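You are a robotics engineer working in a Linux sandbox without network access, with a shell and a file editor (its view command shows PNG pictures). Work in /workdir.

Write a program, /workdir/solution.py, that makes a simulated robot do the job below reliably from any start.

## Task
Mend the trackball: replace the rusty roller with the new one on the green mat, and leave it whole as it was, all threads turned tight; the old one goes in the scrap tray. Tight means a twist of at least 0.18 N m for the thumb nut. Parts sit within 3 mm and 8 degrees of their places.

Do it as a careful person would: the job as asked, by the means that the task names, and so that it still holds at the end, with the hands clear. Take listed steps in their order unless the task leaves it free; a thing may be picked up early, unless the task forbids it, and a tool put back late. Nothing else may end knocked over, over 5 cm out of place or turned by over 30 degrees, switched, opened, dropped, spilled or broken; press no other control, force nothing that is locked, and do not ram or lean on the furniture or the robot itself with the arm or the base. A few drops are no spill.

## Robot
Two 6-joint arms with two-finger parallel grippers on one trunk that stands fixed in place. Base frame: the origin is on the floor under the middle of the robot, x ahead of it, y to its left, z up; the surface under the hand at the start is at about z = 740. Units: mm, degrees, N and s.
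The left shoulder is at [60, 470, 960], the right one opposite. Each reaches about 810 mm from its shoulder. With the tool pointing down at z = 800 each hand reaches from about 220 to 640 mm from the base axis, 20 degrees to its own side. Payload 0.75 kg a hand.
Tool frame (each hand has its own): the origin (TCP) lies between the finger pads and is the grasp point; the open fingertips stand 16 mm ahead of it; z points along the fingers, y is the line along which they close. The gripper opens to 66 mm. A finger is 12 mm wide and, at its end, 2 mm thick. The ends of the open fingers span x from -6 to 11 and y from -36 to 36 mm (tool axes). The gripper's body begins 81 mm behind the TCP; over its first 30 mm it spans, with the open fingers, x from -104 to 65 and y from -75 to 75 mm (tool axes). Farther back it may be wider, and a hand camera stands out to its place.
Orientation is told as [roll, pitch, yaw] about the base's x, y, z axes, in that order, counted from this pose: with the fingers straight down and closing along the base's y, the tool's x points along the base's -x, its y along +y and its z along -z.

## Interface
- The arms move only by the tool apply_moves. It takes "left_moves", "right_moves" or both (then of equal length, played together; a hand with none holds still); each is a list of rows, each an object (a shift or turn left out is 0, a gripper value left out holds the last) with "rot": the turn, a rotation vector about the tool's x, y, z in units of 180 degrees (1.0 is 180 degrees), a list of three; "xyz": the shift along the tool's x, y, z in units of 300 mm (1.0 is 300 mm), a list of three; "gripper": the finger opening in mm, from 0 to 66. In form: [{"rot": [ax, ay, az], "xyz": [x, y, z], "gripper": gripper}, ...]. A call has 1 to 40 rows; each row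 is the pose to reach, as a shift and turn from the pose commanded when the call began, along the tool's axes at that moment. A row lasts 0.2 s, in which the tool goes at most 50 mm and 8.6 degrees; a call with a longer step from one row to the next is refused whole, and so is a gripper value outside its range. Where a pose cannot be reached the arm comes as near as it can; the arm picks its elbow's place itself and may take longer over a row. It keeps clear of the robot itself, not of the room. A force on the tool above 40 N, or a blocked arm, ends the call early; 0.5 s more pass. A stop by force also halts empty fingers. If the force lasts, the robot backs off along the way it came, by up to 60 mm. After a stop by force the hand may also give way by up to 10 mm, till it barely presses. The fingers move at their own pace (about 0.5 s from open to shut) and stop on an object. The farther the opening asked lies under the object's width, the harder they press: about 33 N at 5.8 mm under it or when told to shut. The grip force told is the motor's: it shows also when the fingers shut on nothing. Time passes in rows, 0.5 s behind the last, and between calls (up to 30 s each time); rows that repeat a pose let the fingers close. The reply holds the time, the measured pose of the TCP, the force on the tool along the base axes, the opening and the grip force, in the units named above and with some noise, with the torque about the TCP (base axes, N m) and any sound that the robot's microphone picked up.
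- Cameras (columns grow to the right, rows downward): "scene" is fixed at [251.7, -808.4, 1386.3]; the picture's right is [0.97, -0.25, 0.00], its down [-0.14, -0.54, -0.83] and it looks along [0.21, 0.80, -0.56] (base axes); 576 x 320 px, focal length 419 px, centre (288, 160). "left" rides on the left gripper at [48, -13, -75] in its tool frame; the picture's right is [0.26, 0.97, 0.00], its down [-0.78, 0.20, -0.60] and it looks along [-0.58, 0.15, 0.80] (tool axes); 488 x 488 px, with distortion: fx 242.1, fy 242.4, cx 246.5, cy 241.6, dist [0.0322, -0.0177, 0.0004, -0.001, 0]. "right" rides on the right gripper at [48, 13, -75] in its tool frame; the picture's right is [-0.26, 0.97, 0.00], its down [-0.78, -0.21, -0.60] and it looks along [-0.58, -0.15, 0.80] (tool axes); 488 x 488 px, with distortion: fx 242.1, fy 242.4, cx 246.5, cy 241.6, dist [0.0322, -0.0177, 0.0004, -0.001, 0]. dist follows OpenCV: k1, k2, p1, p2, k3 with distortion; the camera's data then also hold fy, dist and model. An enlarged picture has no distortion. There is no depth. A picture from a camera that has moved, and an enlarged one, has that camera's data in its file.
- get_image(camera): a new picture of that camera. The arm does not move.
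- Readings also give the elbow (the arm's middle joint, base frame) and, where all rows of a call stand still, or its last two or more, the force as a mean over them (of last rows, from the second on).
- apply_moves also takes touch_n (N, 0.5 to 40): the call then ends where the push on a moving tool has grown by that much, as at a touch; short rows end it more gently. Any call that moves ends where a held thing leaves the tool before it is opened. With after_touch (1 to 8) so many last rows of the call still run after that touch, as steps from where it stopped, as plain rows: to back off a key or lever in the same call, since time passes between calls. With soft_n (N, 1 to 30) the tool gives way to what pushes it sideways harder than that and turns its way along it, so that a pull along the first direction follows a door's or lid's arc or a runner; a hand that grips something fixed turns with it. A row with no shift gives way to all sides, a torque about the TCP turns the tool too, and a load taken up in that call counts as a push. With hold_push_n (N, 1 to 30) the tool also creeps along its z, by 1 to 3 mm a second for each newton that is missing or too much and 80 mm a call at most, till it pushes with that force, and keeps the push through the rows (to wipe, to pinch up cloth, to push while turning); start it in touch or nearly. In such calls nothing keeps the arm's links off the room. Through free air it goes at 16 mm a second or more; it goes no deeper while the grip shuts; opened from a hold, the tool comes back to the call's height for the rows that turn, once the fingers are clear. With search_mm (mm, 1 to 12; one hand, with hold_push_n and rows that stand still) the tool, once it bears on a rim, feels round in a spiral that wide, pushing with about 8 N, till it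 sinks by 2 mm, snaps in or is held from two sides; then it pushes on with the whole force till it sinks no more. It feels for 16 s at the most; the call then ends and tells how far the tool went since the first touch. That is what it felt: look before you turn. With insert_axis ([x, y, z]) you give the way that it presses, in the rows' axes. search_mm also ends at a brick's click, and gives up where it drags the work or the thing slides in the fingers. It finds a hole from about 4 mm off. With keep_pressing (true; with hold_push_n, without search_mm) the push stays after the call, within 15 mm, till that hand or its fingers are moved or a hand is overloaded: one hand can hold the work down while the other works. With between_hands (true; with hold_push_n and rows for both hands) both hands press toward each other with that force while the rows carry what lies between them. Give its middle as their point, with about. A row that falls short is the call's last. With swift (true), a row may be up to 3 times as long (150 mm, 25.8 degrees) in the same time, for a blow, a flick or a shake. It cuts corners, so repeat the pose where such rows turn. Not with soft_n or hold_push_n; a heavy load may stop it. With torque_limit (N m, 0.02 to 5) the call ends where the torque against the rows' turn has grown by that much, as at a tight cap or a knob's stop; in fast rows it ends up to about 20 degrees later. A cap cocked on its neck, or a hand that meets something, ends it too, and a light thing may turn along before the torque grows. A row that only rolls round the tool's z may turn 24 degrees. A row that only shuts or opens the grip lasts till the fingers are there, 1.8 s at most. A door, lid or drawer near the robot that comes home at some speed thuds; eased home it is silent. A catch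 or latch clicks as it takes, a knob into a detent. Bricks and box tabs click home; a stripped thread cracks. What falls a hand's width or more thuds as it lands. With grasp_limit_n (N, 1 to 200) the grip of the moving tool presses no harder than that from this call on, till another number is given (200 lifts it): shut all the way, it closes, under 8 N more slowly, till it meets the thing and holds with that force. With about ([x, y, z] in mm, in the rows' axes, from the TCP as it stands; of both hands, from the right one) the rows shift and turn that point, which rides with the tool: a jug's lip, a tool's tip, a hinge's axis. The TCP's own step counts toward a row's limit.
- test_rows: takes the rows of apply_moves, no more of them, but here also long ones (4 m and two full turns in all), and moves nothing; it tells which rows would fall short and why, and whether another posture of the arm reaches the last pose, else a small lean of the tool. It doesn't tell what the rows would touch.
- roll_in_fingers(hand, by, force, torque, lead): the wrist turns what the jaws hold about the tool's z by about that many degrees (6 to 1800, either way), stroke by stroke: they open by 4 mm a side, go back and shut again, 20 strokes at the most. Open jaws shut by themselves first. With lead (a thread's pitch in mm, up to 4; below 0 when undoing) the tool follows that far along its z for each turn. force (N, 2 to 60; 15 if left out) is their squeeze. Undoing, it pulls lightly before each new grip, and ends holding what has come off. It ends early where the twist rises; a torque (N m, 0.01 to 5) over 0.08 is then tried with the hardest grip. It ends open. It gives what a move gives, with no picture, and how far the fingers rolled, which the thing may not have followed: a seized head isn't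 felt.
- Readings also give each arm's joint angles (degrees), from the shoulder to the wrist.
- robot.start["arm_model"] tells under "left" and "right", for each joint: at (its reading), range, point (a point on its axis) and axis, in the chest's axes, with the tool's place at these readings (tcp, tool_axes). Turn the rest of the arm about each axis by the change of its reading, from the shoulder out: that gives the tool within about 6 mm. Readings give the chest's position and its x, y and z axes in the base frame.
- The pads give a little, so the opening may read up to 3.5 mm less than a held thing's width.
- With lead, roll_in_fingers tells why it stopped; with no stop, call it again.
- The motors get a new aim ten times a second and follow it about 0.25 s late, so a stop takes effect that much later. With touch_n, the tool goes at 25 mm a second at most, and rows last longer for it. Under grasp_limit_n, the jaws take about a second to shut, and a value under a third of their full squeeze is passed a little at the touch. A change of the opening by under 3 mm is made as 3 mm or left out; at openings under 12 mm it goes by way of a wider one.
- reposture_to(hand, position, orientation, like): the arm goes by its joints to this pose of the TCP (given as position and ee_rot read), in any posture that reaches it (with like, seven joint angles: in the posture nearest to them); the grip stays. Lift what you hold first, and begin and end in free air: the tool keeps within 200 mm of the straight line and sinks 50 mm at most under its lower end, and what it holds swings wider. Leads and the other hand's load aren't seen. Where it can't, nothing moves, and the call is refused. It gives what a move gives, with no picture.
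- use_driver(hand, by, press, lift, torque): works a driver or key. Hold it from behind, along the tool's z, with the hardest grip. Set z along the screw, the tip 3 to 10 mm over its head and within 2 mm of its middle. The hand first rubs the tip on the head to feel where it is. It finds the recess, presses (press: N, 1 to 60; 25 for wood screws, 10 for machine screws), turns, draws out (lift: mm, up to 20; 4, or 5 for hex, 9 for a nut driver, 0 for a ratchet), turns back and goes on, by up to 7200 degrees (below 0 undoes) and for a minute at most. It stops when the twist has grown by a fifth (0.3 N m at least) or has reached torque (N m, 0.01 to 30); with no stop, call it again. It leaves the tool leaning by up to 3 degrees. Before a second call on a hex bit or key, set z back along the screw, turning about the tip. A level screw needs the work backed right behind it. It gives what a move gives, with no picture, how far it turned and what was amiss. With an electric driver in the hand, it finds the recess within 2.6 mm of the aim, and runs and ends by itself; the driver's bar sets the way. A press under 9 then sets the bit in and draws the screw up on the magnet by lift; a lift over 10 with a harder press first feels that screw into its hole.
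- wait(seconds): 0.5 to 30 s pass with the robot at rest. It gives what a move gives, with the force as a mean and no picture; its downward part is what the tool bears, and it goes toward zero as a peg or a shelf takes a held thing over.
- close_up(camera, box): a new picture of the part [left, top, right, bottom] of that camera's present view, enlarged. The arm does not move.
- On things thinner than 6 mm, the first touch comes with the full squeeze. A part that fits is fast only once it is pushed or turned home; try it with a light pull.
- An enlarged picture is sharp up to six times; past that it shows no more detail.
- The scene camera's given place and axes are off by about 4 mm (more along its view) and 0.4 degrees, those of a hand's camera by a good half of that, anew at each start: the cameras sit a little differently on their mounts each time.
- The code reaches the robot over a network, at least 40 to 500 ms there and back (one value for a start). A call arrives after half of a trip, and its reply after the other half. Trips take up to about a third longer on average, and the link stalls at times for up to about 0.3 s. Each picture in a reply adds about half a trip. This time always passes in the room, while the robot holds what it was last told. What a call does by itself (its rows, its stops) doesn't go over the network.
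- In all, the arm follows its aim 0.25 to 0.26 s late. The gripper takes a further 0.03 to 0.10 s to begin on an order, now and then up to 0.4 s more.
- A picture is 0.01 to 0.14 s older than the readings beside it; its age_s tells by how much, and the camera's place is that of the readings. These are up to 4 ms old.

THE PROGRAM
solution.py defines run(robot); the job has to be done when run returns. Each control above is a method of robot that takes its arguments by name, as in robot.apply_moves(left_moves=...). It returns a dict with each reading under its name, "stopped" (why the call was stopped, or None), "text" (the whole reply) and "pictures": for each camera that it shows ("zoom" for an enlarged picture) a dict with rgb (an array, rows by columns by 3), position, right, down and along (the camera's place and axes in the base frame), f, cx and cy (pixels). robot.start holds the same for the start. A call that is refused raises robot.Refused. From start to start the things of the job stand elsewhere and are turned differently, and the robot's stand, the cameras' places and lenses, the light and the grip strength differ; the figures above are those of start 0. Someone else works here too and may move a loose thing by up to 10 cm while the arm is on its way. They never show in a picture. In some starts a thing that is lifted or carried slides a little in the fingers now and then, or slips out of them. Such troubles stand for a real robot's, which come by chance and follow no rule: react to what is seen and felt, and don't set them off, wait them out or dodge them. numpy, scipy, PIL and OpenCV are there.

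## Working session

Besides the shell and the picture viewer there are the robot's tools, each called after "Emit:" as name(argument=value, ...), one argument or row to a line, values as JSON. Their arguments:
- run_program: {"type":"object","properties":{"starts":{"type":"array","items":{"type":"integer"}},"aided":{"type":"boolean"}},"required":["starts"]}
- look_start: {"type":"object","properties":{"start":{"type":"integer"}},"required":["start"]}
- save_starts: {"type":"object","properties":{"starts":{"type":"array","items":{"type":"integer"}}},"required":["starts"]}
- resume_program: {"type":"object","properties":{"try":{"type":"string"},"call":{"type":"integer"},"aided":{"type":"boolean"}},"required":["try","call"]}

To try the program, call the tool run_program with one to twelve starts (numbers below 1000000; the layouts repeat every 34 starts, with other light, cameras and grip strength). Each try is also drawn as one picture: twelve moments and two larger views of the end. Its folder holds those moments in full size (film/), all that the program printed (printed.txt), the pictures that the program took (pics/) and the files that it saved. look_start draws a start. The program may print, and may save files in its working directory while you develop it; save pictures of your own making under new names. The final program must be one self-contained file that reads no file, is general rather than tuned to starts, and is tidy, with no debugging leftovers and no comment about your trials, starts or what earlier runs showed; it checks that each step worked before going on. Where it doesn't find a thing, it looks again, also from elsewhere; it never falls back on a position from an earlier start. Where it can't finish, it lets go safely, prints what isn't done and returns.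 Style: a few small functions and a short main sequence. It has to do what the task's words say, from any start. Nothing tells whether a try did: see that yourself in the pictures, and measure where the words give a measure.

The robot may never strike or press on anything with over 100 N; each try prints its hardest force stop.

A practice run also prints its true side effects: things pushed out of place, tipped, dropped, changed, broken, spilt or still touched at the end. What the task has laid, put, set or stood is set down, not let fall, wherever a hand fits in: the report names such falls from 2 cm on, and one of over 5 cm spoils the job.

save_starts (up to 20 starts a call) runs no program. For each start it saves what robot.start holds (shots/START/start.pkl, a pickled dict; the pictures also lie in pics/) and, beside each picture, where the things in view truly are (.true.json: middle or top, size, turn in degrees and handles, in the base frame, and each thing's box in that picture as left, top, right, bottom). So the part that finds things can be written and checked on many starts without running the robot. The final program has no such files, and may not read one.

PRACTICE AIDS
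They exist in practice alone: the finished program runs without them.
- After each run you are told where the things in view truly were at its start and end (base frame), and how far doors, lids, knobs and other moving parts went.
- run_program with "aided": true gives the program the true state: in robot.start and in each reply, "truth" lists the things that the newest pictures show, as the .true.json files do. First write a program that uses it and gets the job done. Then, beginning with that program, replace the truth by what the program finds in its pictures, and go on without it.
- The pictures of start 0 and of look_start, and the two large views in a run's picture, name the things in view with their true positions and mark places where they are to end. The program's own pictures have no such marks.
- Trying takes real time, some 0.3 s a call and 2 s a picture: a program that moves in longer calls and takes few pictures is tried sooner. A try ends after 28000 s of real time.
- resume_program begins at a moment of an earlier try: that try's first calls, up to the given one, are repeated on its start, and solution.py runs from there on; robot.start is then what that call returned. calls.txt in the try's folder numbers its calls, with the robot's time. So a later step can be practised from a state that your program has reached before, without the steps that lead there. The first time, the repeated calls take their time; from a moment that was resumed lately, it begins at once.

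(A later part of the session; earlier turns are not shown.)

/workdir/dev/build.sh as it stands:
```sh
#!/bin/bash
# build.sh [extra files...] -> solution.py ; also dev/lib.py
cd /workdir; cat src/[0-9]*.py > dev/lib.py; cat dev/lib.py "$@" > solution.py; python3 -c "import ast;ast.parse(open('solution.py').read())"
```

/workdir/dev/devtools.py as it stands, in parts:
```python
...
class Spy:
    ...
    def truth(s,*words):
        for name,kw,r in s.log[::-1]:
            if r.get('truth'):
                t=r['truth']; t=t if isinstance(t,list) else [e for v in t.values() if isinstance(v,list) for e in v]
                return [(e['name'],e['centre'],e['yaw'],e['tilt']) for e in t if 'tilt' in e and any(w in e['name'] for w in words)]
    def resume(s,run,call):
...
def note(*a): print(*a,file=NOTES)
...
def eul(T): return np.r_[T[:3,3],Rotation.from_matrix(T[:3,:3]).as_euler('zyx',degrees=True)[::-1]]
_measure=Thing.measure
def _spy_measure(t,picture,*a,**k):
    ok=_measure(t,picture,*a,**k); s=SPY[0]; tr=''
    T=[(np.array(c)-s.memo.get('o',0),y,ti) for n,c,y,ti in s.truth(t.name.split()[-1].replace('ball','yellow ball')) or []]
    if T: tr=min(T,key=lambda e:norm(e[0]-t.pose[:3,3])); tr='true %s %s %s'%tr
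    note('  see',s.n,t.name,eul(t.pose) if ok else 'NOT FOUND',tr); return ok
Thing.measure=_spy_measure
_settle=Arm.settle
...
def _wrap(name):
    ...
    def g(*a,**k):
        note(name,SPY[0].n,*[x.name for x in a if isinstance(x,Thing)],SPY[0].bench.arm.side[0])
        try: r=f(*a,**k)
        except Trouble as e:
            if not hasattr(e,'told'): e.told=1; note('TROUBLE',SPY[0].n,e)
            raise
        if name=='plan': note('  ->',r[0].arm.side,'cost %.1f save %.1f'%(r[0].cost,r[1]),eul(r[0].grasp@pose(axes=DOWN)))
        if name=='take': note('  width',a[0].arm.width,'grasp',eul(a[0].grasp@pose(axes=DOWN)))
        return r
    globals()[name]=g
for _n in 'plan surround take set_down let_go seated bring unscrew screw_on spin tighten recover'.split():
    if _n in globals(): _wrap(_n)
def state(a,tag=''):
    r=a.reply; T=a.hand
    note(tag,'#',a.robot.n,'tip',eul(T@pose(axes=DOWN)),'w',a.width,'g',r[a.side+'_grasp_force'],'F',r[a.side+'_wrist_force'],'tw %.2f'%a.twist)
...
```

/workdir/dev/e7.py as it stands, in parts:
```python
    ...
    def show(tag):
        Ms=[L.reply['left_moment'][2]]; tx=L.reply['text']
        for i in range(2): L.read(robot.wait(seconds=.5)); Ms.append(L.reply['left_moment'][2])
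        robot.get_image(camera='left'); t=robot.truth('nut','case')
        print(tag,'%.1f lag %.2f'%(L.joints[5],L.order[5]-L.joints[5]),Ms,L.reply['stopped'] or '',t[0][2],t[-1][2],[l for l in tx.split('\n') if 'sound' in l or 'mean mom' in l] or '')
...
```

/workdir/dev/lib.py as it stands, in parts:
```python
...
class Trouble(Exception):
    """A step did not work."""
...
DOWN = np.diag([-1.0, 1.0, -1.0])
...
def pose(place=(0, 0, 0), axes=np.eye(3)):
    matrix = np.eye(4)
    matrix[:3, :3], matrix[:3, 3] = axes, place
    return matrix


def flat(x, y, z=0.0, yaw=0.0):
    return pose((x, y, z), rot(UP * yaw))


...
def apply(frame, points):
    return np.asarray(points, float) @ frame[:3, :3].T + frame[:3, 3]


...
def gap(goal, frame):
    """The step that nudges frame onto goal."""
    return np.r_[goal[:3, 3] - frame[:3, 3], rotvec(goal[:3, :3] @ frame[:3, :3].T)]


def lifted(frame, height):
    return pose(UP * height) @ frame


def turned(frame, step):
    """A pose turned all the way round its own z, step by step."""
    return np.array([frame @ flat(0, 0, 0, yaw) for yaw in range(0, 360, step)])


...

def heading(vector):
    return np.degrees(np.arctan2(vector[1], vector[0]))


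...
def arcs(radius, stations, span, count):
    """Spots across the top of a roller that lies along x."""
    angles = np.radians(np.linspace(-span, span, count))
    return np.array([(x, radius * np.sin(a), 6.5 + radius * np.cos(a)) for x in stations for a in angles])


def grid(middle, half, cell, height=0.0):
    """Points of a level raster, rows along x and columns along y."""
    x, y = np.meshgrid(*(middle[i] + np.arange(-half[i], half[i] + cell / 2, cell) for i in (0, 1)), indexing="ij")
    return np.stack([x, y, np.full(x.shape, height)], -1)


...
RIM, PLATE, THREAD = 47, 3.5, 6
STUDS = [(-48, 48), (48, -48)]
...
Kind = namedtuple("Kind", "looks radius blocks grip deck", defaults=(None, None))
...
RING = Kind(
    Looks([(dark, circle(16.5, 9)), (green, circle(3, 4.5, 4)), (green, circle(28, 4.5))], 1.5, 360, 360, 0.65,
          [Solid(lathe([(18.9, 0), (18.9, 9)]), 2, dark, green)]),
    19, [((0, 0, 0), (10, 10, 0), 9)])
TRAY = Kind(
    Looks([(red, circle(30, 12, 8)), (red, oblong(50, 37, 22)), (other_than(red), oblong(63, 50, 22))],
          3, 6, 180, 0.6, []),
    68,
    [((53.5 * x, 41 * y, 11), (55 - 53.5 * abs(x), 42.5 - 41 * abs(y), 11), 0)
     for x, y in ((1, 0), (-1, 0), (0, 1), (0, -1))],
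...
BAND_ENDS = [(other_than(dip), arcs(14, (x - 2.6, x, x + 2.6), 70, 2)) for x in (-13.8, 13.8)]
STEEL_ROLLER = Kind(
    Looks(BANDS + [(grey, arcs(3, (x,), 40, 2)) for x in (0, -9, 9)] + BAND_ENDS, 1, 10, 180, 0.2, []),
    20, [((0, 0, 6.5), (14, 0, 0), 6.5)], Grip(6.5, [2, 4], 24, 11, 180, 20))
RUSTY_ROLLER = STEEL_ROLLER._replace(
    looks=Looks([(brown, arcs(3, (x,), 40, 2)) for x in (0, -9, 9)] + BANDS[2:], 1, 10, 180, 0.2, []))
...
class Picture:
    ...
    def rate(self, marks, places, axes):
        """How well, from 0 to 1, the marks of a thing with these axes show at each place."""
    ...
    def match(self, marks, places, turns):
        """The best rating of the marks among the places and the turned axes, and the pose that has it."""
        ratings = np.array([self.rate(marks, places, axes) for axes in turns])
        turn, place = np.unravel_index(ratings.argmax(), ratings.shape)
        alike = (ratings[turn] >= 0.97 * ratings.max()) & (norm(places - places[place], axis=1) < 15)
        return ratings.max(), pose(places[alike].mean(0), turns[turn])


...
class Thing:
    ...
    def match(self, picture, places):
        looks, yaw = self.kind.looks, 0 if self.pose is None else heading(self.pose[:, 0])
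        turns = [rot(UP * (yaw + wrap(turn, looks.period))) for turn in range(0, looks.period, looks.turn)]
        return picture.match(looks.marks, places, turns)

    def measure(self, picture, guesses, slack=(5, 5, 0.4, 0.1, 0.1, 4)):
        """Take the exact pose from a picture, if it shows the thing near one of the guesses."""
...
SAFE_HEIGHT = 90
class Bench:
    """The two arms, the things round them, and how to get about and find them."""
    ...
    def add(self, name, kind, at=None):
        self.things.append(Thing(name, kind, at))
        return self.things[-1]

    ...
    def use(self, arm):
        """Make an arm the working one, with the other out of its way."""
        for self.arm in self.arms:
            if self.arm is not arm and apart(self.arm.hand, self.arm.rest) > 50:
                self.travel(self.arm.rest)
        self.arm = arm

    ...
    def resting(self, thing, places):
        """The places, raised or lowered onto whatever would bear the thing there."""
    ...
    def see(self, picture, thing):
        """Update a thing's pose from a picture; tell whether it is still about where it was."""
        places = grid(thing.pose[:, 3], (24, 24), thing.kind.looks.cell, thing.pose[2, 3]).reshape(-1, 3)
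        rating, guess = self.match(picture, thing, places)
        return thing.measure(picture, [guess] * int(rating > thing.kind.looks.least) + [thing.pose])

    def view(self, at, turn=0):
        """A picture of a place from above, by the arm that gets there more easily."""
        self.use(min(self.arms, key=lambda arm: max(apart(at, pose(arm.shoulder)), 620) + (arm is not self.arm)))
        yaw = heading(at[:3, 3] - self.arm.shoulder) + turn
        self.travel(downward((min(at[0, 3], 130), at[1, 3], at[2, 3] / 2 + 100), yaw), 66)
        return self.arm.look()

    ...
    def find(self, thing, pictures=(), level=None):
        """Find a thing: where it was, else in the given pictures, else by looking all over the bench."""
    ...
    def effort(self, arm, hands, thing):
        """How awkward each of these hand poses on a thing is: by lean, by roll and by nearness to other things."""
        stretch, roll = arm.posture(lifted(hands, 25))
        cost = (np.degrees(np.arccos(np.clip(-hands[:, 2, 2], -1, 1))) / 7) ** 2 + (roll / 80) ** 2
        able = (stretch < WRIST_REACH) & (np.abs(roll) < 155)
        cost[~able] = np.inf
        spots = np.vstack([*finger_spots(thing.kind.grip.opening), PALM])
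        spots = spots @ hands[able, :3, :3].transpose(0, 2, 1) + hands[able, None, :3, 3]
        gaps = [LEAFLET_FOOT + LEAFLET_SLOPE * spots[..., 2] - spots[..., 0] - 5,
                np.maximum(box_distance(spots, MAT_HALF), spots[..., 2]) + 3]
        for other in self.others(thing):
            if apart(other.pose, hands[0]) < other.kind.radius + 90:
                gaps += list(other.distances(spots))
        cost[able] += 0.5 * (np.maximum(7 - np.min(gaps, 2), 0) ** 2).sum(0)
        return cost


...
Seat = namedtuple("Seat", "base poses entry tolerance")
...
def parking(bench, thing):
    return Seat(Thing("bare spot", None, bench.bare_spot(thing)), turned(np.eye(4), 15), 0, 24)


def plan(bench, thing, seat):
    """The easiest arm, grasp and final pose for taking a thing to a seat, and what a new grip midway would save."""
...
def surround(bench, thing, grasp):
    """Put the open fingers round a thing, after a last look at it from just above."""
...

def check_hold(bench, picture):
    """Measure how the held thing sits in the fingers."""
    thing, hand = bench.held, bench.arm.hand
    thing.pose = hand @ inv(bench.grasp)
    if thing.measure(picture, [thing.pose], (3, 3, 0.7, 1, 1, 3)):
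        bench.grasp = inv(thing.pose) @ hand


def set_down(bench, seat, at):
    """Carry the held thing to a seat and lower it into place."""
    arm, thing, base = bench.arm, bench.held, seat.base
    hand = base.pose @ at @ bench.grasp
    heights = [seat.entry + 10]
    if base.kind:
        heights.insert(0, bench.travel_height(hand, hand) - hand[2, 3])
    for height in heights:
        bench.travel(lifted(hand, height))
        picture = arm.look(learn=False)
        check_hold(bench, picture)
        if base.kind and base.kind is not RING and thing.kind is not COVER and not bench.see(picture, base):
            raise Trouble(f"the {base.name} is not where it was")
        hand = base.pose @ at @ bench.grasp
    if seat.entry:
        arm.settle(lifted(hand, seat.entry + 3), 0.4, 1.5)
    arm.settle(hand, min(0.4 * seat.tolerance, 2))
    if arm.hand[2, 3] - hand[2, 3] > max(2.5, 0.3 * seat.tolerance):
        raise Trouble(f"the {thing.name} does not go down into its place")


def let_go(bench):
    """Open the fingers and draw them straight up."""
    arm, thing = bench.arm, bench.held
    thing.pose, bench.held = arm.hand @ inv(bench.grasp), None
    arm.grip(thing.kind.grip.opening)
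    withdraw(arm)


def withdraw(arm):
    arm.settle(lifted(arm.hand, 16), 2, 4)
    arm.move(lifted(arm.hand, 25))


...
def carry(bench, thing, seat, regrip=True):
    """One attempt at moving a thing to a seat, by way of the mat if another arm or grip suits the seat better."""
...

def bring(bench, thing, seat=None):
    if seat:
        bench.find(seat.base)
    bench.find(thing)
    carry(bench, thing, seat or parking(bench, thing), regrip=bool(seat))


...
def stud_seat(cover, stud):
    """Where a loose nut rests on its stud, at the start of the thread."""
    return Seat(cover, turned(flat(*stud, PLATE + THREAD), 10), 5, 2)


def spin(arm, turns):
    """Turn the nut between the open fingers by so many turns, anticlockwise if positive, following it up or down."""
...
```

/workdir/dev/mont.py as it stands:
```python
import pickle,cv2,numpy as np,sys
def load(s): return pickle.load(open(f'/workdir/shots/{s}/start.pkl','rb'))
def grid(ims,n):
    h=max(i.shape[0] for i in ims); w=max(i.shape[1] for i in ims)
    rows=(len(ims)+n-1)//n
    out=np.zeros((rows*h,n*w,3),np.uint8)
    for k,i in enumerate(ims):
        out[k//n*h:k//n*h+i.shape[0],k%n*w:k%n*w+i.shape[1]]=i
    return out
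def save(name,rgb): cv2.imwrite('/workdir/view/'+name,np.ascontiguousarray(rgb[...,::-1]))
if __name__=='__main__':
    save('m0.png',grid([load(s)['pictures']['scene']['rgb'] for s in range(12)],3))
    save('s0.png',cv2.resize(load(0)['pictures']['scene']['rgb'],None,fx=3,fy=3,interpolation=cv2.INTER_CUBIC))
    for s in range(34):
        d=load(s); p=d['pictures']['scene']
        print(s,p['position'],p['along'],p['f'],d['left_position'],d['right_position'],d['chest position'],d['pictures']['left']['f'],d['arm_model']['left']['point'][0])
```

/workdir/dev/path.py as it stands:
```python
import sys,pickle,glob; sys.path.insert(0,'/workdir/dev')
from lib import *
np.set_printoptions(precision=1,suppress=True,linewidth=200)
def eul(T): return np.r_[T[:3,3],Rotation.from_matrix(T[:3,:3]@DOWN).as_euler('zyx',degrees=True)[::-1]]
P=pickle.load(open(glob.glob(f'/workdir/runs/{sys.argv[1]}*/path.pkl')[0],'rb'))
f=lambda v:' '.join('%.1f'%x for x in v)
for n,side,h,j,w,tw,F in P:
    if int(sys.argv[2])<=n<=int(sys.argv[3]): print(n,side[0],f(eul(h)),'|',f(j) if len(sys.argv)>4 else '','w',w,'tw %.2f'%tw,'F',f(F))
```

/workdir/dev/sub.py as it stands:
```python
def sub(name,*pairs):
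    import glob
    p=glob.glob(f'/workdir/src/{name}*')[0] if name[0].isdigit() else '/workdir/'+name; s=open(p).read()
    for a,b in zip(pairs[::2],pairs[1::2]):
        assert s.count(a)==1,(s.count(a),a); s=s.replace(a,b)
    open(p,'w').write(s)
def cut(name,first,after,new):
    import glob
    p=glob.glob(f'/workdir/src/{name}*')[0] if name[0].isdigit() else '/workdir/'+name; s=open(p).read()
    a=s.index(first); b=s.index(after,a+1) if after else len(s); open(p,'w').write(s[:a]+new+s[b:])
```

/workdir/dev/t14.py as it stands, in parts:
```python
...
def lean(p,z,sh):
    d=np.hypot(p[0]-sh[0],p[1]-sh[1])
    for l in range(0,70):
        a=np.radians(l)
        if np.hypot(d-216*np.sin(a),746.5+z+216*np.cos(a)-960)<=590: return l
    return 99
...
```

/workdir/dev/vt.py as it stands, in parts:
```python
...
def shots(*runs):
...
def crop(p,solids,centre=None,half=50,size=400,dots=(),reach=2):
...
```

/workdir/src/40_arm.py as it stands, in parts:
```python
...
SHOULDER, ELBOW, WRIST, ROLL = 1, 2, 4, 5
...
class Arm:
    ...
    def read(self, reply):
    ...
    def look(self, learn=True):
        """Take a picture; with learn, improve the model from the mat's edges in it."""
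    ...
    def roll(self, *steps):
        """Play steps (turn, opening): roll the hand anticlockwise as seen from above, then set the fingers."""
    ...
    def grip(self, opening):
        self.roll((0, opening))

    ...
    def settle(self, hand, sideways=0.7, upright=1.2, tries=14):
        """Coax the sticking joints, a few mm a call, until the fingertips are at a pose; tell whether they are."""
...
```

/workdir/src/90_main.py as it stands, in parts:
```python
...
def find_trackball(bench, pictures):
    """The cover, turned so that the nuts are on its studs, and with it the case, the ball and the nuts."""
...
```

```bash
cd /workdir; cat runs/020_start9/notes.txt; grep -n "go far\|went\|turns" runs/00[789]*/printed.txt | head -5
```

```text
bring 323 rusty roller l
  see 327 tray [  69.7 -174.5    0.    -0.     0.   -66. ] true [  70.  -174.    11.5] 122.0 0
  see 329 rusty roller [ -91.1 -233.7    0.    -0.     0.   114. ] true [ -90.  -234.     6.5] -64.0 11
plan 329 rusty roller r
  -> right cost 2.7 save 0.5 [ 0.1  0.   4.4 -0.  -3.   0. ]
surround 329 rusty roller r
  see 332 rusty roller [ -90.4 -233.     0.    -0.     0.   116. ] true [ -90.  -234.     6.5] -64.0 11
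take 338 rusty roller r
  width 10.7 grasp [-0.5 -0.2  4.9 -0.2 -2.9 -0.2]
set_down 346 r
  see 349 rusty roller [  69.2 -174.2   34.    -0.3    0.2   58.5] true [  68.  -175.    41.5] -126.0 12
  see 349 tray [  70.5 -172.3    0.    -0.     0.   -66. ] true [  70.  -174.    11.5] 122.0 0
  see 351 rusty roller [  70.4 -173.7   12.7   -0.4    0.2   54.1] true [  70.  -175.    19.5] -130.0 13
  see 351 tray [  73.8 -176.4    0.    -0.     0.   -62. ] true [  70.  -174.    11.5] 122.0 0
let_go 355 r
seated 363 rusty roller r
  see 364 tray [  69.3 -173.7    0.    -0.     0.   -60. ] true [  70.  -174.    11.5] 122.0 0
  see 364 rusty roller [  74.1 -178.1    5.    -0.     0.    54. ] true [  74.  -178.    10.5] -126.0 11
bring 364 new roller r
  see 368 case [30.1  0.2 -0.1  0.  -0.   0.1] true [30.   0.  30.5] -90.0 0
  see 370 new roller [-82.3 -26.8   0.   -0.    0.   32. ] true [-82.  -27.    7.5] 31.0 10
plan 370 new roller l
  -> left cost 3.9 save 0.3 [-0.1  0.   4.1 -0.   3.   0. ]
surround 370 new roller l
  see 373 new roller [-82.2 -26.9   0.   -0.    0.   30. ] true [-82.  -27.    7.5] 31.0 10
  settle 374 +13 () True [-0.5 -0.1 -0.1 -0.1  0.1  0.1]
take 387 new roller l
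  width 10.7 grasp [-0.3  0.8  4.3  0.1  3.1  0.2]
set_down 395 l
  see 398 new roller NOT FOUND true [12.  25.  78.5] 31.0 9
  see 398 case [29.9  0.1  0.1  0.  -0.   0.1] true [30.   0.  30.5] -90.0 0
  see 400 new roller NOT FOUND true [16.  23.  39.5] 31.0 9
  see 400 case [29.7  0.2  0.2  0.  -0.   0.1] true [30.   0.  30.5] -90.0 0
  settle 400 +12 (0.4, 1.5) True [ 0.1 -0.3  0.5 -0.1 -0.2 -0. ]
let_go 419 l
seated 427 new roller l
  see 428 case [29.6  0.1 -0.2 -0.   0.   0.1] true [30.   0.  30.5] -90.0 0
  see 428 new roller [17.  21.6 15.5 -0.   0.  32.1] true [17.  22.  22.5] 30.0 11
bring 428 ball l
  see 431 case [30.   0.3  0.  -0.  -0.   0.1] true [30.   0.  30.5] -90.0 0
  see 433 ball [ 85.1 140.2   4.7  -0.    0.   14.8] true [ 85.  140.   29.5] -76.0 3
plan 433 ball l
  -> left cost 0.0 save 0.0 [  0.   0.  18.  -0.   0. -45.]
surround 433 ball l
  see 435 ball [ 85.1 140.1   4.7  -0.   -0.   14.5] true [ 85.  140.   29.5] -76.0 3
  settle 436 +12 () True [ 0.2  0.5  1.1  0.  -0.1  0.2]
take 448 ball l
  settle 449 +8 (2, 4) True [ 0.7 -0.9 -0.2 -0.2 -0.1  0. ]
  width 49.4 grasp [  0.   -0.4  18.9  -0.2  -0.1 -44.9]
set_down 457 l
  see 461 ball [29.5  2.4 40.2  0.1  0.1 -1. ] true [30.   2.  65.5] -90.0 3
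  see 461 case [29.6  0.4 -0.1  0.  -0.   0.2] true [30.   0.  30.5] -90.0 0
  see 463 ball [29.1  2.3 23.4  0.3  0.1 -0.5] true [30.   2.  48.5] -89.0 3
  see 463 case [29.7  0.4 -0.1 -0.  -0.   0.1] true [30.   0.  30.5] -90.0 0
let_go 467 l
seated 474 ball l
  see 475 case [30.   0.3 -0.1 -0.  -0.   0.1] true [30.   0.  30.5] -90.0 0
  see 475 ball [30.   0.3 14.  -0.  -0.  -1. ] true [30.   0.  39.5] -88.0 4
bring 475 cover l
  see 477 case [30.   0.4 -0.  -0.  -0.   0.1] true [30.   0.  30.5] -90.0 0
  see 479 cover [-32.7 191.1   0.7   0.    0.   15.1] true [-33.  191.    6.5] -75.0 0
plan 479 cover l
  -> left cost 0.0 save 0.0 [  0.   0.   5.  -0.   0. -45.]
surround 479 cover l
  see 481 cover [-33.  191.1   1.2   0.    0.   15. ] true [-33.  191.    6.5] -75.0 0
take 487 cover l
  width 55.9 grasp [ -0.2   0.1   4.9  -0.2  -0.1 -45. ]
set_down 495 l
  see 498 cover [27.6  2.8 74.2  0.3  0.4  0.2] true [28.   3.  80.5] -90.0 0
  see 500 cover [28.9  1.3 70.6 -0.   0.   0.2] true [29.   1.  76.5] -90.0 0
let_go 513 l
seated 520 cover l
  see 521 case NOT FOUND true [30.   0.  30.5] -90.0 0
  see 521 cover [30.1  0.3 47.2  0.   0.   0.1] true [30.   0.  52.5] -90.0 0
bring 521 thumb nut l
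  see 523 cover [30.2  0.4 46.9  0.1  0.   0.1] true [30.   0.  52.5] -90.0 0
  see 525 thumb nut [ -38.5 -126.    -0.9    0.     0.   -14. ] true [ -39.  -126.     7.5] 80.0 0
plan 525 thumb nut l
  -> left cost 1.0 save 0.0 [  0.    0.    3.5  -0.    0.  -40. ]
surround 525 thumb nut l
  see 527 thumb nut [ -38.4 -126.    -0.9    0.    -0.   -13.6] true [ -39.  -126.     7.5] 80.0 0
take 533 thumb nut l
  width 23.7 grasp [ -0.5   0.2   4.   -0.   -0.1 -40. ]
set_down 541 l
  see 544 thumb nut [ 76.  -47.1  73.7  -0.2  -0.1   0.2] true [ 75.  -47.   81.5] 94.0 0
  see 544 cover [30.   0.5 47.   0.  -0.   0.1] true [30.   0.  52.5] -90.0 0
  see 546 thumb nut [ 75.9 -46.3  72.1  -0.1   0.4   0.6] true [ 75.  -46.   79.5] 94.0 1
  see 546 cover [30.2  0.6 47.1  0.  -0.   0.1] true [30.   0.  52.5] -90.0 0
let_go 554 l
seated 561 thumb nut l
  see 562 cover [30.   0.5 47.   0.1  0.   0.1] true [30.   0.  52.5] -90.0 0
  see 562 thumb nut [ 78.3 -47.7  56.3   0.    0.   -0.8] true [ 78.  -48.   63.5] 93.0 0
bring 562 thumb nut l
  see 564 cover [30.1  0.6 47.2  0.1 -0.   0.1] true [30.   0.  52.5] -90.0 0
   jump 566 [ 0.6 -0.3 -1.2]
  see 566 thumb nut NOT FOUND true [ -81.  -132.     7.5] 136.0 0
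  see 568 thumb nut NOT FOUND true [ -81.  -132.     7.5] 136.0 0
  see 572 thumb nut NOT FOUND true [ 78.  -48.   63.5] 93.0 0
  see 574 thumb nut NOT FOUND true [ 78.  -48.   63.5] 93.0 0
  see 578 thumb nut [ -80.6 -131.7   -0.4    0.     0.   -15.5] true [ -81.  -132.     7.5] 136.0 0
plan 578 thumb nut l
  -> left cost 0.4 save 0.0 [  0.    0.    3.5  -0.    0.  -40. ]
surround 578 thumb nut l
  see 580 thumb nut [ -80.5 -131.8   -0.7   -0.     0.   -16.8] true [ -81.  -132.     7.5] 136.0 0
take 586 thumb nut l
  width 23.8 grasp [  0.7  -0.5   4.8  -0.3  -0.4 -40. ]
set_down 593 l
  see 596 thumb nut [-19.1  49.4  70.3  -0.6  -0.    0.2] true [-19.   50.   77.5] 153.0 0
  see 596 cover [30.   0.1 47.4  0.  -0.  -0.2] true [30.   0.  52.5] -90.0 0
  see 598 thumb nut [-21.2  51.8  70.7  -0.4   0.9   0.2] true [-21.   52.   77.5] 153.0 1
  see 598 cover [29.8  0.2 47.5  0.  -0.  -0.1] true [30.   0.  52.5] -90.0 0
  settle 598 +13 (0.4, 1.5) True [ 0.3  0.1  1.  -0.1 -0.2  0.2]
  settle 611 +10 (0.8,) True [-0.6 -0.2  0.2 -0.5 -0.5 -0.1]
let_go 621 l
seated 629 thumb nut l
  see 630 cover [29.7  0.6 47.3  0.   0.   0.3] true [30.   1.  52.5] -90.0 0
  see 630 thumb nut [-18.5  48.   56.7  -0.    0.    0.8] true [-19.   48.   63.5] 154.0 0
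END 630 cpu 21 looks 42
```

```bash
cd /workdir/dev; cat > z.py <<'E'
from vt import *
# z.py run half size n...
S=shots(sys.argv[1]); half=float(sys.argv[2]); size=int(sys.argv[3])
save('a.png',tile([crop(S[int(n)],[],np.array([246,min(244,max(half,195.))]),half,size) for n in sys.argv[4:]],max(1,1600//size)))
E
python3 z.py 020 70 400 351 398 400 428; python3 path.py 020 400 420; tail -2 ../runs/020_start9/calls.txt
```

```text
401 l 15.6 23.3 34.0 -1.3 2.6 30.4 |  w 10.7 tw 0.01 F 3.7 -4.0 0.0
402 l 15.2 23.4 32.3 -1.5 2.6 30.3 |  w 10.7 tw 0.02 F -0.2 -0.8 -1.3
403 l 15.3 24.0 30.9 -1.4 2.6 30.3 |  w 10.7 tw 0.04 F 6.3 -5.1 -0.7
404 l 14.4 24.8 30.8 -1.2 2.9 30.3 |  w 10.7 tw 0.05 F -8.3 5.8 -2.0
405 l 14.9 24.5 31.2 -1.3 2.8 30.2 |  w 10.7 tw -0.01 F -7.6 5.8 -1.6
406 l 17.1 23.2 31.6 -1.6 2.4 30.3 |  w 10.7 tw 0.04 F -0.9 0.6 -1.4
407 l 17.3 23.0 31.7 -1.7 2.3 30.3 |  w 10.7 tw 0.02 F 3.5 -1.5 -1.0
408 l 16.8 23.5 32.0 -1.5 2.4 30.2 |  w 10.7 tw 0.03 F -4.7 4.1 -1.9
409 l 16.8 23.0 32.3 -1.5 2.4 30.3 |  w 10.7 tw -0.02 F -2.9 2.1 -0.9
410 l 16.0 23.0 32.2 -1.6 2.6 30.4 |  w 10.7 tw 0.03 F 7.2 -4.9 -1.5
411 l 14.8 24.2 31.7 -1.3 2.8 30.4 |  w 10.7 tw -0.02 F -6.4 6.5 -1.2
412 l 16.0 23.2 31.6 -1.5 2.5 30.3 |  w 10.7 tw -0.02 F -5.6 5.1 -1.4
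413 l 16.1 23.2 30.0 -1.5 2.6 30.3 |  w 10.7 tw -0.02 F -10.3 8.2 -1.2
414 l 16.4 22.2 27.2 -1.7 2.5 30.2 |  w 10.7 tw 0.04 F 0.2 -0.6 -1.1
415 l 16.5 22.8 24.5 -1.5 2.5 30.6 |  w 10.7 tw 0.07 F 3.4 -3.0 -0.9
416 l 16.8 23.1 22.6 -1.5 2.4 30.6 |  w 10.7 tw -0.01 F -1.4 0.3 0.3
417 l 16.1 22.7 21.7 -1.6 2.5 30.1 |  w 10.7 tw -0.05 F 4.7 -3.7 0.6
418 l 16.2 22.6 21.1 -1.7 2.5 30.1 |  w 10.7 tw -0.00 F 4.4 -4.6 2.2
419 l 16.3 22.9 20.5 -1.6 2.4 30.3 |  w 10.7 tw -0.03 F 2.6 -3.1 -0.4
420 l 16.0 23.2 20.5 -1.5 2.5 30.2 |  w 23.7 tw -0.03 F -7.2 5.9 0.6
629 1113.9 s apply_moves
630 1114.1 s get_image
```

View /workdir/view/a.png

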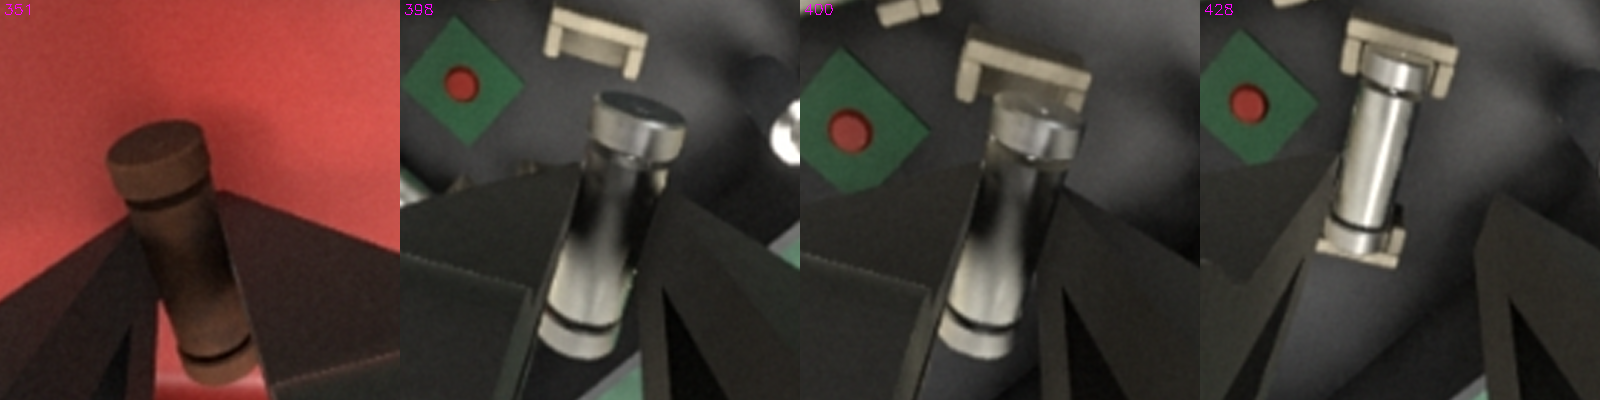

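```bash
cd /workdir; cat > dev/e11.py <<'E'
def experiment(robot):
    bench=robot.resume('020_start9',630)
    cover,case,ball,*nuts,ring,tray,new,rusty=bench.things
    nut=nuts[0]; seat=stud_seat(cover,STUDS[0])
    best=plan(bench,nut,seat)[0]; arm=best.arm
    surround(bench,nut,best.grasp)
    for k in range(5):
        spin(arm,-1.1); arm.look(False); note(robot.truth('nut')); state(arm)
    start=arm.hand
    def steps(tag,n=6):
        out=[]
        for k in range(n):
            arm.roll((-15,None)); out.append(arm.twist)
            if abs(arm.twist)>0.17: break
        note(tag,robot.n,' '.join('%.2f'%t for t in out)); return abs(arm.twist)>0.17
    arm.roll((45,None)); steps('open'); arm.roll((45,None))
    for s in range(10):
        arm.settle(start); arm.roll((45,0))
        if steps('shut'): break
        arm.roll((0,36),(45,None))
    for k in range(7):
        arm.roll((-5,None)); state(arm)
    arm.look(False); note(robot.truth('nut','cover'))
E
dev/build.sh dev/devtools.py dev/e11.py
```

```text
(no output)
```

Emit:
resume_program(
  try="020_start9",
  call=630,
  aided=true,
)

```text
start 9: the program ran to its end; ended at 1255 s after 70 calls; force stops 0; side effects: ball nut is still touched; picture: runs/021_start9/film.png
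truly, at the start (base frame, mm): roller middle [332.0, 104.0, 753.0], turned 31.0 degrees; yellow ball middle [445.0, 130.0, 786.0], turned -90.0 degrees; trackball cover middle [445.0, 130.0, 799.0], turned -90.0 degrees; thumb nut middle [397.0, 178.0, 804.0], turned -90.0 degrees; thumb nut middle [493.0, 82.0, 804.0], turned -90.0 degrees; scrap tray top [485.0, -44.0, 751.0], turned 122.0 degrees; scrap tray middle [485.0, -44.0, 758.0], turned 122.0 degrees; trackball case middle [445.0, 130.0, 777.0], turned -90.0 degrees; green mat middle [415.0, 130.0, 751.0], turned -90.0 degrees; yellow cloth middle [403.0, -297.0, 759.0], its own corners [[445.0, -399.0, 741.0], [428.0, -291.0, 741.0], [294.0, -209.0, 742.0], [481.0, -293.0, 742.0]], 25% lying open; gamepad leaflet middle [719.0, 240.0, 873.0], turned -90.0 degrees; trackball leaflet middle [719.0, -195.0, 873.0], turned -90.0 degrees; pink arcade button middle [505.0, 510.0, 756.0], turned 90.0 degrees
truly, at the end (base frame, mm): yellow ball middle [444.0, 131.0, 785.0], turned -89.0 degrees; trackball cover middle [444.0, 131.0, 799.0], turned -90.0 degrees; thumb nut middle [396.0, 179.0, 804.0], turned 118.0 degrees; rusty roller middle [489.0, -48.0, 757.0], turned -126.0 degrees; scrap tray top [485.0, -44.0, 751.0], turned 122.0 degrees; trackball case middle [444.0, 131.0, 777.0], turned -90.0 degrees; green mat middle [415.0, 130.0, 751.0], turned -90.0 degrees; scrap tray middle [485.0, -44.0, 758.0], turned 122.0 degrees; pocket spray middle [305.0, -507.0, 783.0], turned -90.0 degrees; yellow cloth middle [403.0, -297.0, 759.0], its own corners [[445.0, -399.0, 741.0], [428.0, -291.0, 741.0], [294.0, -209.0, 742.0], [481.0, -293.0, 742.0]], 25% lying open; dusting brush middle [305.0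, -570.0, 777.0], turned -90.0 degrees; gamepad leaflet middle [719.0, 240.0, 873.0], turned -90.0 degrees; blue spray cap middle [305.0, -633.0, 753.0], turned 90.0 degrees; teal arcade button middle [577.0, 510.0, 756.0], turned 90.0 degrees; swab tube middle [305.0, -696.0, 780.0], turned -90.0 degrees; black tray middle [470.0, -625.0, 754.0], turned -90.0 degrees
```

```bash
cd /workdir; cat runs/021_start9/notes.txt
```

```text
plan 630 thumb nut l
  -> left cost 0.0 save 0.0 [  0.    0.    3.5  -0.    0.  -40. ]
surround 630 thumb nut l
  see 632 thumb nut [-18.5  47.8  56.7  -0.    0.    0.5] true [-19.   48.   63.5] 154.0 0
spin 640 l
[('thumb nut', [396.0, 178.0, 809.0], 124.0, 0), ('thumb nut', [493.0, 83.0, 810.0], 94.0, 0)]
 # 646 tip [-19.   48.1  59.4  -0.1  -0.1 -39.4] w 36.4 g 0.0 F [-2.3, 3.3, -3.9] tw -0.01
spin 646 l
[('thumb nut', [396.0, 178.0, 808.0], 95.0, 0), ('thumb nut', [493.0, 83.0, 810.0], 94.0, 0)]
 # 651 tip [-18.7  48.4  59.6  -0.2  -0.1 -39.7] w 36.4 g 0.1 F [2.6, -2.9, -1.5] tw -0.08
spin 651 l
[('thumb nut', [396.0, 178.0, 807.0], 66.0, 0), ('thumb nut', [493.0, 83.0, 810.0], 94.0, 0)]
 # 654 tip [-18.6  48.3  59.5  -0.1  -0.2 -39.4] w 36.4 g 0.2 F [-1.0, 0.9, -3.4] tw 0.03
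spin 654 l
[('thumb nut', [396.0, 178.0, 806.0], 35.0, 0), ('thumb nut', [493.0, 83.0, 810.0], 94.0, 0)]
 # 657 tip [-19.1  48.4  59.8  -0.1  -0.1 -39.7] w 36.3 g 0.1 F [4.3, -3.1, -0.8] tw -0.05
spin 657 l
[('thumb nut', [396.0, 178.0, 805.0], 2.0, 0), ('thumb nut', [493.0, 83.0, 810.0], 94.0, 0)]
 # 660 tip [-18.7  48.6  59.8  -0.1  -0.2 -39.6] w 36.1 g 0.0 F [-0.4, 1.3, 0.4] tw -0.10
open 667 0.08 0.08 0.02 0.01 0.09 0.07
shut 677 0.07 0.04 0.03 0.01 0.04 -0.00
shut 686 0.01 0.02 0.02 0.03 0.06 0.02
shut 692 0.07 0.06 0.16 0.30
 # 693 tip [-19.   48.7  60.3  -0.1  -0.2 -58.3] w 24.4 g 33.0 F [-0.9, -0.1, 0.6] tw 0.22
 # 694 tip [-19.   48.7  60.4  -0.1  -0.2 -63.4] w 24.1 g 32.6 F [-0.3, -0.4, -0.5] tw 0.17
 # 695 tip [-19.1  48.8  60.4  -0.   -0.1 -68.4] w 23.8 g 32.7 F [-1.0, -0.2, -0.5] tw 0.25
 # 696 tip [-19.2  48.9  60.4  -0.   -0.1 -72.5] w 23.8 g 32.9 F [-0.9, 0.3, -0.1] tw 0.33
 # 697 tip [-19.3  49.2  60.3   0.   -0.  -77.6] w 23.8 g 32.7 F [-1.0, 0.1, -0.4] tw 0.40
 # 698 tip [-19.3  49.7  60.3   0.1   0.1 -82.1] w 23.8 g 33.3 F [-0.1, 0.6, 0.8] tw 0.45
 # 699 tip [-19.   50.6  60.2   0.3  -0.  -87.1] w 24.1 g 32.5 F [6.4, -4.5, 0.7] tw 0.44
[('trackball cover', [444.0, 131.0, 799.0], -90.0, 0), ('thumb nut', [396.0, 179.0, 804.0], 118.0, 0)]
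END 700 cpu 6 looks 7
```

```bash
cd /workdir; PYTHONPATH=dev python3 - <<'E'
from sub import *
sub('25','STEEL_ROLLER = Kind(','COLLARS = [(dip, arcs(6.3, (1.09 * x, x, 1.15 * x), 45, 9)) for x in (-14, 14)]\nSTEEL_ROLLER = Kind(')
cut('70','def check_hold','def set_down','''def check_hold(bench, picture):
    """Measure how the held thing sits in the fingers. A roller mirrors them, so only its collars show."""
    thing, hand = bench.held, bench.arm.hand
    thing.pose = hand @ inv(bench.grasp)
    if thing.kind.looks.solids:
        found = thing.measure(picture, [thing.pose], (3, 3, 0.7, 1, 1, 3))
    else:
        places = apply(thing.pose, grid((0, 0), (6, 0), 0.1)[:, 0])
        rating, at = picture.match(COLLARS, places, [thing.pose[:3, :3]])
        found = rating > 0.3
        if found:
            thing.pose = at
    bench.grasp = inv(thing.pose) @ hand
    return found


''')
cut('70','def bring',None,'''def bring(bench, thing, seat):
    bench.find(seat.base)
    bench.find(thing)
    if norm(gap(thing.pose, seat.base.pose @ seat.poses[0])[:3]) > seat.tolerance:
        carry(bench, thing, seat)


def put_aside(bench, thing):
    bench.find(thing)
    if thing.pose[2, 3] > 3:
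        carry(bench, thing, parking(bench, thing), False)


def free_hand(bench):
    """After trouble, lay down whatever is still held and draw the hand back."""
    arm, thing = bench.arm, bench.held
    if thing and abs(arm.width - thing.kind.grip.width) < 5:
        arm.settle(lifted(arm.hand, 12), 2, 4)
        seat = parking(bench, thing)
        with suppress(Trouble):
            set_down(bench, seat, plan(bench, thing, seat)[0].seat)
    if thing:
        let_go(bench)
        thing.pose = flat(*bench.resting(thing, thing.pose[:3, 3])[0], heading(thing.pose[:, 0]))
    elif arm.hand[2, 3] < SAFE_HEIGHT:
        arm.grip(min(arm.width + 12, 66))
        withdraw(arm)


def persist(bench, step, *arguments):
    """Do a step; where it goes wrong, free the hand and do it again."""
    for tries_left in range(6, -1, -1):
        try:
            return step(bench, *arguments)
        except Trouble:
            with suppress(Trouble):
                free_hand(bench)
            if not tries_left:
                raise


''')
sub('70','    bench.find(seat.base)\n','    if seat.base.kind is not RING:\n        bench.find(seat.base)\n')
E
cat > src/80_nuts.py <<'E'
# ---------------------------------------------------------------- thumb nuts

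TIGHT, WRIST_FRICTION = 0.18, 0.12


def stud_seat(cover, stud):
    """Where a loose nut rests on its stud, at the start of the thread."""
    return Seat(cover, turned(flat(*stud, PLATE + THREAD), 10), 5, 2)


def nut_height(bench, nut, cover, stud):
    """Measure how far above the cover a nut sits on its stud."""
    for turn in (0, 60, -60):
        picture = bench.view(nut.pose, turn)
        guesses = [cover.pose @ flat(*stud, PLATE + height) for height in (0, THREAD / 2, THREAD)]
        if bench.see(picture, cover) and nut.measure(picture, guesses, (0.3, 0.3, 5, 0.1, 0.1, 0)):
            return nut.pose[2, 3] - cover.pose[2, 3] - PLATE
    raise Trouble("a thumb nut is not on its stud")


def reach_nut(bench, nut):
    """Put the fingers round a nut; give the arm and how far it can roll either way."""
    best = plan(bench, nut, Seat(nut, [np.eye(4)], 0, 0))[0]
    bench.use(best.arm)
    surround(bench, nut, best.grasp)
    return best.arm, min(np.clip(120 - 4 * lean(best.grasp), 60, 110), 165 - abs(best.arm.joints[ROLL]))


def spin(arm, scope, turns):
    """Turn the nut between the open fingers, anticlockwise if turns is positive, and follow it along its thread."""
    start, count = arm.hand, int(abs(turns) * 180 / scope) + 1
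    half = turns * 180 / count
    for stroke in range(1, count + 1):
        arm.roll((-half, 21.5), (2 * half, 36), (-half, None))
        arm.settle(lifted(start, min(turns * stroke / count, THREAD)), 0.9, 1.5)


def wind(arm):
    """One clockwise stroke with the hardest grip, which ends at a firm twist; give the highest twist."""
    arm.roll((40, 0))
    angle = twist = 0
    while angle < 80 and twist < TIGHT + WRIST_FRICTION + 0.08:
        step = 16 if twist < 0.15 else 5
        arm.roll((-step, None))
        angle, twist = angle + max(step, 8), max(twist, arm.twist)
    arm.grip(36)
    return twist - WRIST_FRICTION


def loosen(bench, nut, cover, stud):
    bench.find(cover)
    for _ in range(3):
        height = nut_height(bench, nut, cover, stud)
        if height > THREAD - 1.5:
            return
        arm, scope = reach_nut(bench, nut)
        arm.roll((-20, 0), (50, 36), (-30, None))
        spin(arm, scope, THREAD - height + 2)
        withdraw(arm)
    raise Trouble("a thumb nut does not come loose")


def tighten(bench, nut, cover, stud):
    height = nut_height(bench, nut, cover, stud)
    arm, scope = reach_nut(bench, nut)
    if height > 2:
        spin(arm, scope, 1 - min(height, THREAD + 0.5))
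    hand = arm.hand
    for _ in range(20):
        twist = wind(arm)
        arm.settle(hand, 0.9, 1.5)
        if twist > TIGHT:
            break
    withdraw(arm)
    if twist <= TIGHT or nut_height(bench, nut, cover, stud) > 2.5:
        raise Trouble("a thumb nut is not tight on the cover")


E
PYTHONPATH=dev python3 - <<'E'
from sub import *
sub('10','def heading','''def lean(hand):
    return np.degrees(np.arccos(np.clip(-hand[..., 2, 2], -1, 1)))


def heading''')
sub('60','(np.degrees(np.arccos(np.clip(-hands[:, 2, 2], -1, 1))) / 7)','(lean(hands) / 7)')
sub('80','''        guesses = [cover.pose @ flat(*stud, PLATE + height) for height in (0, THREAD / 2, THREAD)]
        if bench.see(picture, cover) and nut.measure(picture, guesses, (0.3, 0.3, 5, 0.1, 0.1, 0)):''',
'''        if bench.see(picture, cover) and nut.measure(picture, cover.pose @ guesses, (0.3, 0.3, 5, 0.1, 0.1, 0)):''',
'''    for turn in (0, 60, -60):
        picture = bench.view(nut.pose, turn)''','''    guesses = np.array([flat(*stud, PLATE + height) for height in (0, THREAD / 2, THREAD)])
    for turn in (0, 60, -60):
        picture = bench.view(cover.pose @ guesses[0], turn, 70)''')
sub('60','def view(self, at, turn=0)','def view(self, at, turn=0, height=100)','at[2, 3] / 2 + 100','at[2, 3] / 2 + height')
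s=open('src/90_main.py').read()+'''def swap_roller(bench, case, new, tray):
    slot = persist(bench, find_rusty_slot, case)
    rusty = bench.add("rusty roller", RUSTY_ROLLER, case.pose @ slot)
    for turn in (120, 240):
        bench.add("sound roller", STEEL_ROLLER, case.pose @ flat(0, 0, 0, turn) @ slot)
    persist(bench, bring, rusty, Seat(tray, turned(flat(0, 0, 5), 30), 0, 30))
    persist(bench, bring, new, Seat(case, turned(slot, 180), 8, 2.5))


def mend(bench):
    pictures = persist(bench, Bench.survey)
    case, cover, ball, nuts = find_trackball(bench, pictures)
    ring, tray, new = bench.add("ball ring", RING), bench.add("scrap tray", TRAY), bench.add("new roller", STEEL_ROLLER)
    for thing in (tray, new, ring):
        persist(bench, Bench.find, thing, pictures)
    for nut, stud in zip(nuts, STUDS):
        persist(bench, loosen, nut, cover, stud)
        persist(bench, put_aside, nut)
    persist(bench, put_aside, cover)
    persist(bench, bring, ball, Seat(ring, turned(flat(0, 0, 4.3), 15), 0, 4))
    swap_roller(bench, case, new, tray)
    persist(bench, bring, ball, Seat(case, turned(flat(0, 0, 13.8), 15), 0, 3))
    persist(bench, bring, cover, Seat(case, [flat(0, 0, RIM)], 14.5, 2))
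    for nut, stud in zip(nuts, STUDS):
        persist(bench, bring, nut, stud_seat(cover, stud))
        persist(bench, tighten, nut, cover, stud)


def run(robot):
    try:
        bench = Bench(robot)
        try:
            mend(bench)
        finally:
            bench.use(None)
    except Trouble as trouble:
        print(f"The trackball is not mended: {trouble}.")
'''
open('src/90_main.py','w').write(s)
sub('dev/devtools.py',"'plan surround take set_down let_go seated bring unscrew screw_on spin tighten recover'","'plan surround take set_down let_go seated bring put_aside loosen spin tighten free_hand nut_height wind check_hold'",
"        note(name,SPY[0].n,","        if name not in('check_hold','wind','nut_height','plan','let_go','seated'): note(name,SPY[0].n,",
"        if name=='take'","""        if name in('nut_height','wind'): note('  ',name,SPY[0].n,'%.2f'%r,[(e[1][2],e[2]) for e in SPY[0].truth('nut') or []] if name!='wind' else '')
        if name=='check_hold': b=a[0]; note('  hold',SPY[0].n,r,eul(b.grasp@pose(axes=DOWN)),'at',b.held.pose[:3,3],_true(b.held))
        if name=='take'""")
cut('dev/devtools.py','def _spy_measure','Thing.measure=','''def _true(t):
    s=SPY[0]; T=[(np.array(c)-s.memo.get('o',0),y,ti) for n,c,y,ti in s.truth(t.name.split()[-1].replace('ball','yellow ball')) or []]
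    return 'true %s %s %s'%min(T,key=lambda e:norm(e[0]-t.pose[:3,3])) if T else ''
def _spy_measure(t,picture,*a,**k):
    ok=_measure(t,picture,*a,**k)
    if t is not SPY[0].bench.held: note('  see',SPY[0].n,t.name,eul(t.pose)[[0,1,2,5]] if ok else 'NOT FOUND',_true(t))
    return ok
''')
E
dev/build.sh dev/devtools.py; cat > dev/e12.py <<'E'
def experiment(robot):
    bench=robot.resume('020_start9',630)
    cover,case,ball,*nuts,ring,tray,new,rusty=bench.things
    persist(bench,tighten,nuts[0],cover,STUDS[0])
    persist(bench,loosen,nuts[0],cover,STUDS[0])
    persist(bench,put_aside,nuts[0])
    bench.use(None)
E
dev/build.sh dev/devtools.py dev/e12.py; cd dev; cat > t30.py <<'E'
from vt import *
S=shots('020'); Z=pickle.load(open('/workdir/runs/020_start9/snaps.pkl','rb'))
for n in (349,351,398,400):
    p=S[n]; at=p.hand@inv(Z[n-1][0]['rest']['grasp']); xs=grid((0,0),(2,0),.2)[:,0]
    print(n,[(100*p.rate(m,apply(at,xs),at[:3,:3])).astype(int) for m in (COLLARS[:1],COLLARS[1:])],sep='\n')
E
python3 t30.py
```

```text
349
[array([10, 10,  8,  8,  8,  8,  0,  0,  9, 27, 69, 96, 97, 97, 94, 94, 94, 91, 13,  0,  0]), array([ 0,  0,  0,  0,  0,  0,  0,  0,  0, 39, 59, 79, 79, 79, 79, 79, 79, 79, 79, 70, 63])]
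351
[array([17, 23, 21, 23, 51, 53, 67, 77, 85, 86, 86, 83, 52, 50, 33, 17,  0,  0,  0,  0,  0]), array([ 0,  0, 59, 79, 79, 79, 79, 79, 79, 79, 71, 71, 70, 68, 51, 29, 19,  0,  0,  0,  0])]
398
[array([24, 25, 28, 35, 42, 42, 46, 59, 78, 93, 95, 90, 85, 87, 87, 87, 65, 50, 53, 44, 56]), array([ 0,  0,  0,  0,  0,  0,  0, 19, 39, 39, 59, 79, 79, 79, 79, 79, 79, 78, 73, 57, 45])]
400
[array([19, 23, 28, 36, 44, 45, 47, 54, 76, 90, 89, 89, 95, 99, 98, 96, 88, 76, 67, 50, 49]), array([ 0,  0,  0,  0,  0,  0,  0,  8, 25, 39, 59, 79, 79, 79, 79, 79, 79, 79, 74, 60, 51])]
```

Emit:
resume_program(
  try="020_start9",
  call=630,
  aided=true,
)

```text
start 9: the program crashed; ended at 1461 s after 171 calls; force stops 0; side effects: none; picture: runs/022_start9/film.png
truly, at the start (base frame, mm): roller middle [332.0, 104.0, 753.0], turned 31.0 degrees; yellow ball middle [445.0, 130.0, 786.0], turned -90.0 degrees; trackball cover middle [445.0, 130.0, 799.0], turned -90.0 degrees; thumb nut middle [397.0, 178.0, 804.0], turned -90.0 degrees; thumb nut middle [493.0, 82.0, 804.0], turned -90.0 degrees; scrap tray top [485.0, -44.0, 751.0], turned 122.0 degrees; scrap tray middle [485.0, -44.0, 758.0], turned 122.0 degrees; trackball case middle [445.0, 130.0, 777.0], turned -90.0 degrees; green mat middle [415.0, 130.0, 751.0], turned -90.0 degrees; yellow cloth middle [403.0, -297.0, 759.0], its own corners [[445.0, -399.0, 741.0], [428.0, -291.0, 741.0], [294.0, -209.0, 742.0], [481.0, -293.0, 742.0]], 25% lying open; gamepad leaflet middle [719.0, 240.0, 873.0], turned -90.0 degrees; trackball leaflet middle [719.0, -195.0, 873.0], turned -90.0 degrees; pink arcade button middle [505.0, 510.0, 756.0], turned 90.0 degrees
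truly, at the end (base frame, mm): trackball cover middle [444.0, 131.0, 799.0], turned -90.0 degrees; thumb nut middle [316.0, 48.0, 754.0], turned -88.0 degrees; rusty roller middle [489.0, -49.0, 758.0], turned -126.0 degrees; scrap tray top [485.0, -44.0, 751.0], turned 122.0 degrees; pocket spray middle [305.0, -507.0, 783.0], turned -90.0 degrees; yellow cloth middle [403.0, -297.0, 759.0], its own corners [[445.0, -399.0, 741.0], [428.0, -291.0, 741.0], [294.0, -209.0, 742.0], [481.0, -293.0, 742.0]], 25% lying open; dusting brush middle [305.0, -570.0, 777.0], turned -90.0 degrees; pink arcade button middle [505.0, 510.0, 756.0], turned 90.0 degrees; orange arcade button middle [505.0, 578.0, 756.0], turned 90.0 degrees; blue spray cap middle [305.0, -633.0, 753.0], turned 90.0 degrees; teal arcade button middle [577.0, 510.0, 756.0], turned 90.0 degrees; swab tube middle [305.0, -696.0, 780.0], turned -90.0 degrees; trackball case middle [444.0, 131.0, 777.0], turned -90.0 degrees; white arcade button middle [577.0, 578.0, 756.0], turned 90.0 degrees; green mat middle [415.0, 130.0, 751.0], turned -90.0 degrees; black tray middle [470.0, -625.0, 754.0], turned -90.0 degrees
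Traceback (most recent call last):
  File "solution.py", line 1332, in run
    spy.dump(); pickle.dump(SHOTS,open('shots.pkl','wb')); pickle.dump(PATH,open('path.pkl','wb'))
    ~~~~~~~~^^
  File "solution.py", line 1253, in dump
    s.snap(); pickle.dump((s.start,[(n,k,{**r,'pictures':0}) for n,k,r in s.log]),open('log.pkl','wb')); pickle.dump(s.snaps,open('snaps.pkl','wb'))
    ~~~~~~^^
  File "solution.py", line 1243, in snap
    if s.bench: s.snaps[s.n]=(_freeze(s.bench),copy.deepcopy(s.memo))
                              ~~~~~~~^^^^^^^^^
  File "solution.py", line 1237, in _freeze
    arm=b.arms.index(b.arm),things=[{**t.__dict__,'kind':[k for k,v in KINDS.items() if v is t.kind][0]} for t in b.things],
        ~~~~~~~~~~~~^^^^^^^
ValueError: None is not in list
```

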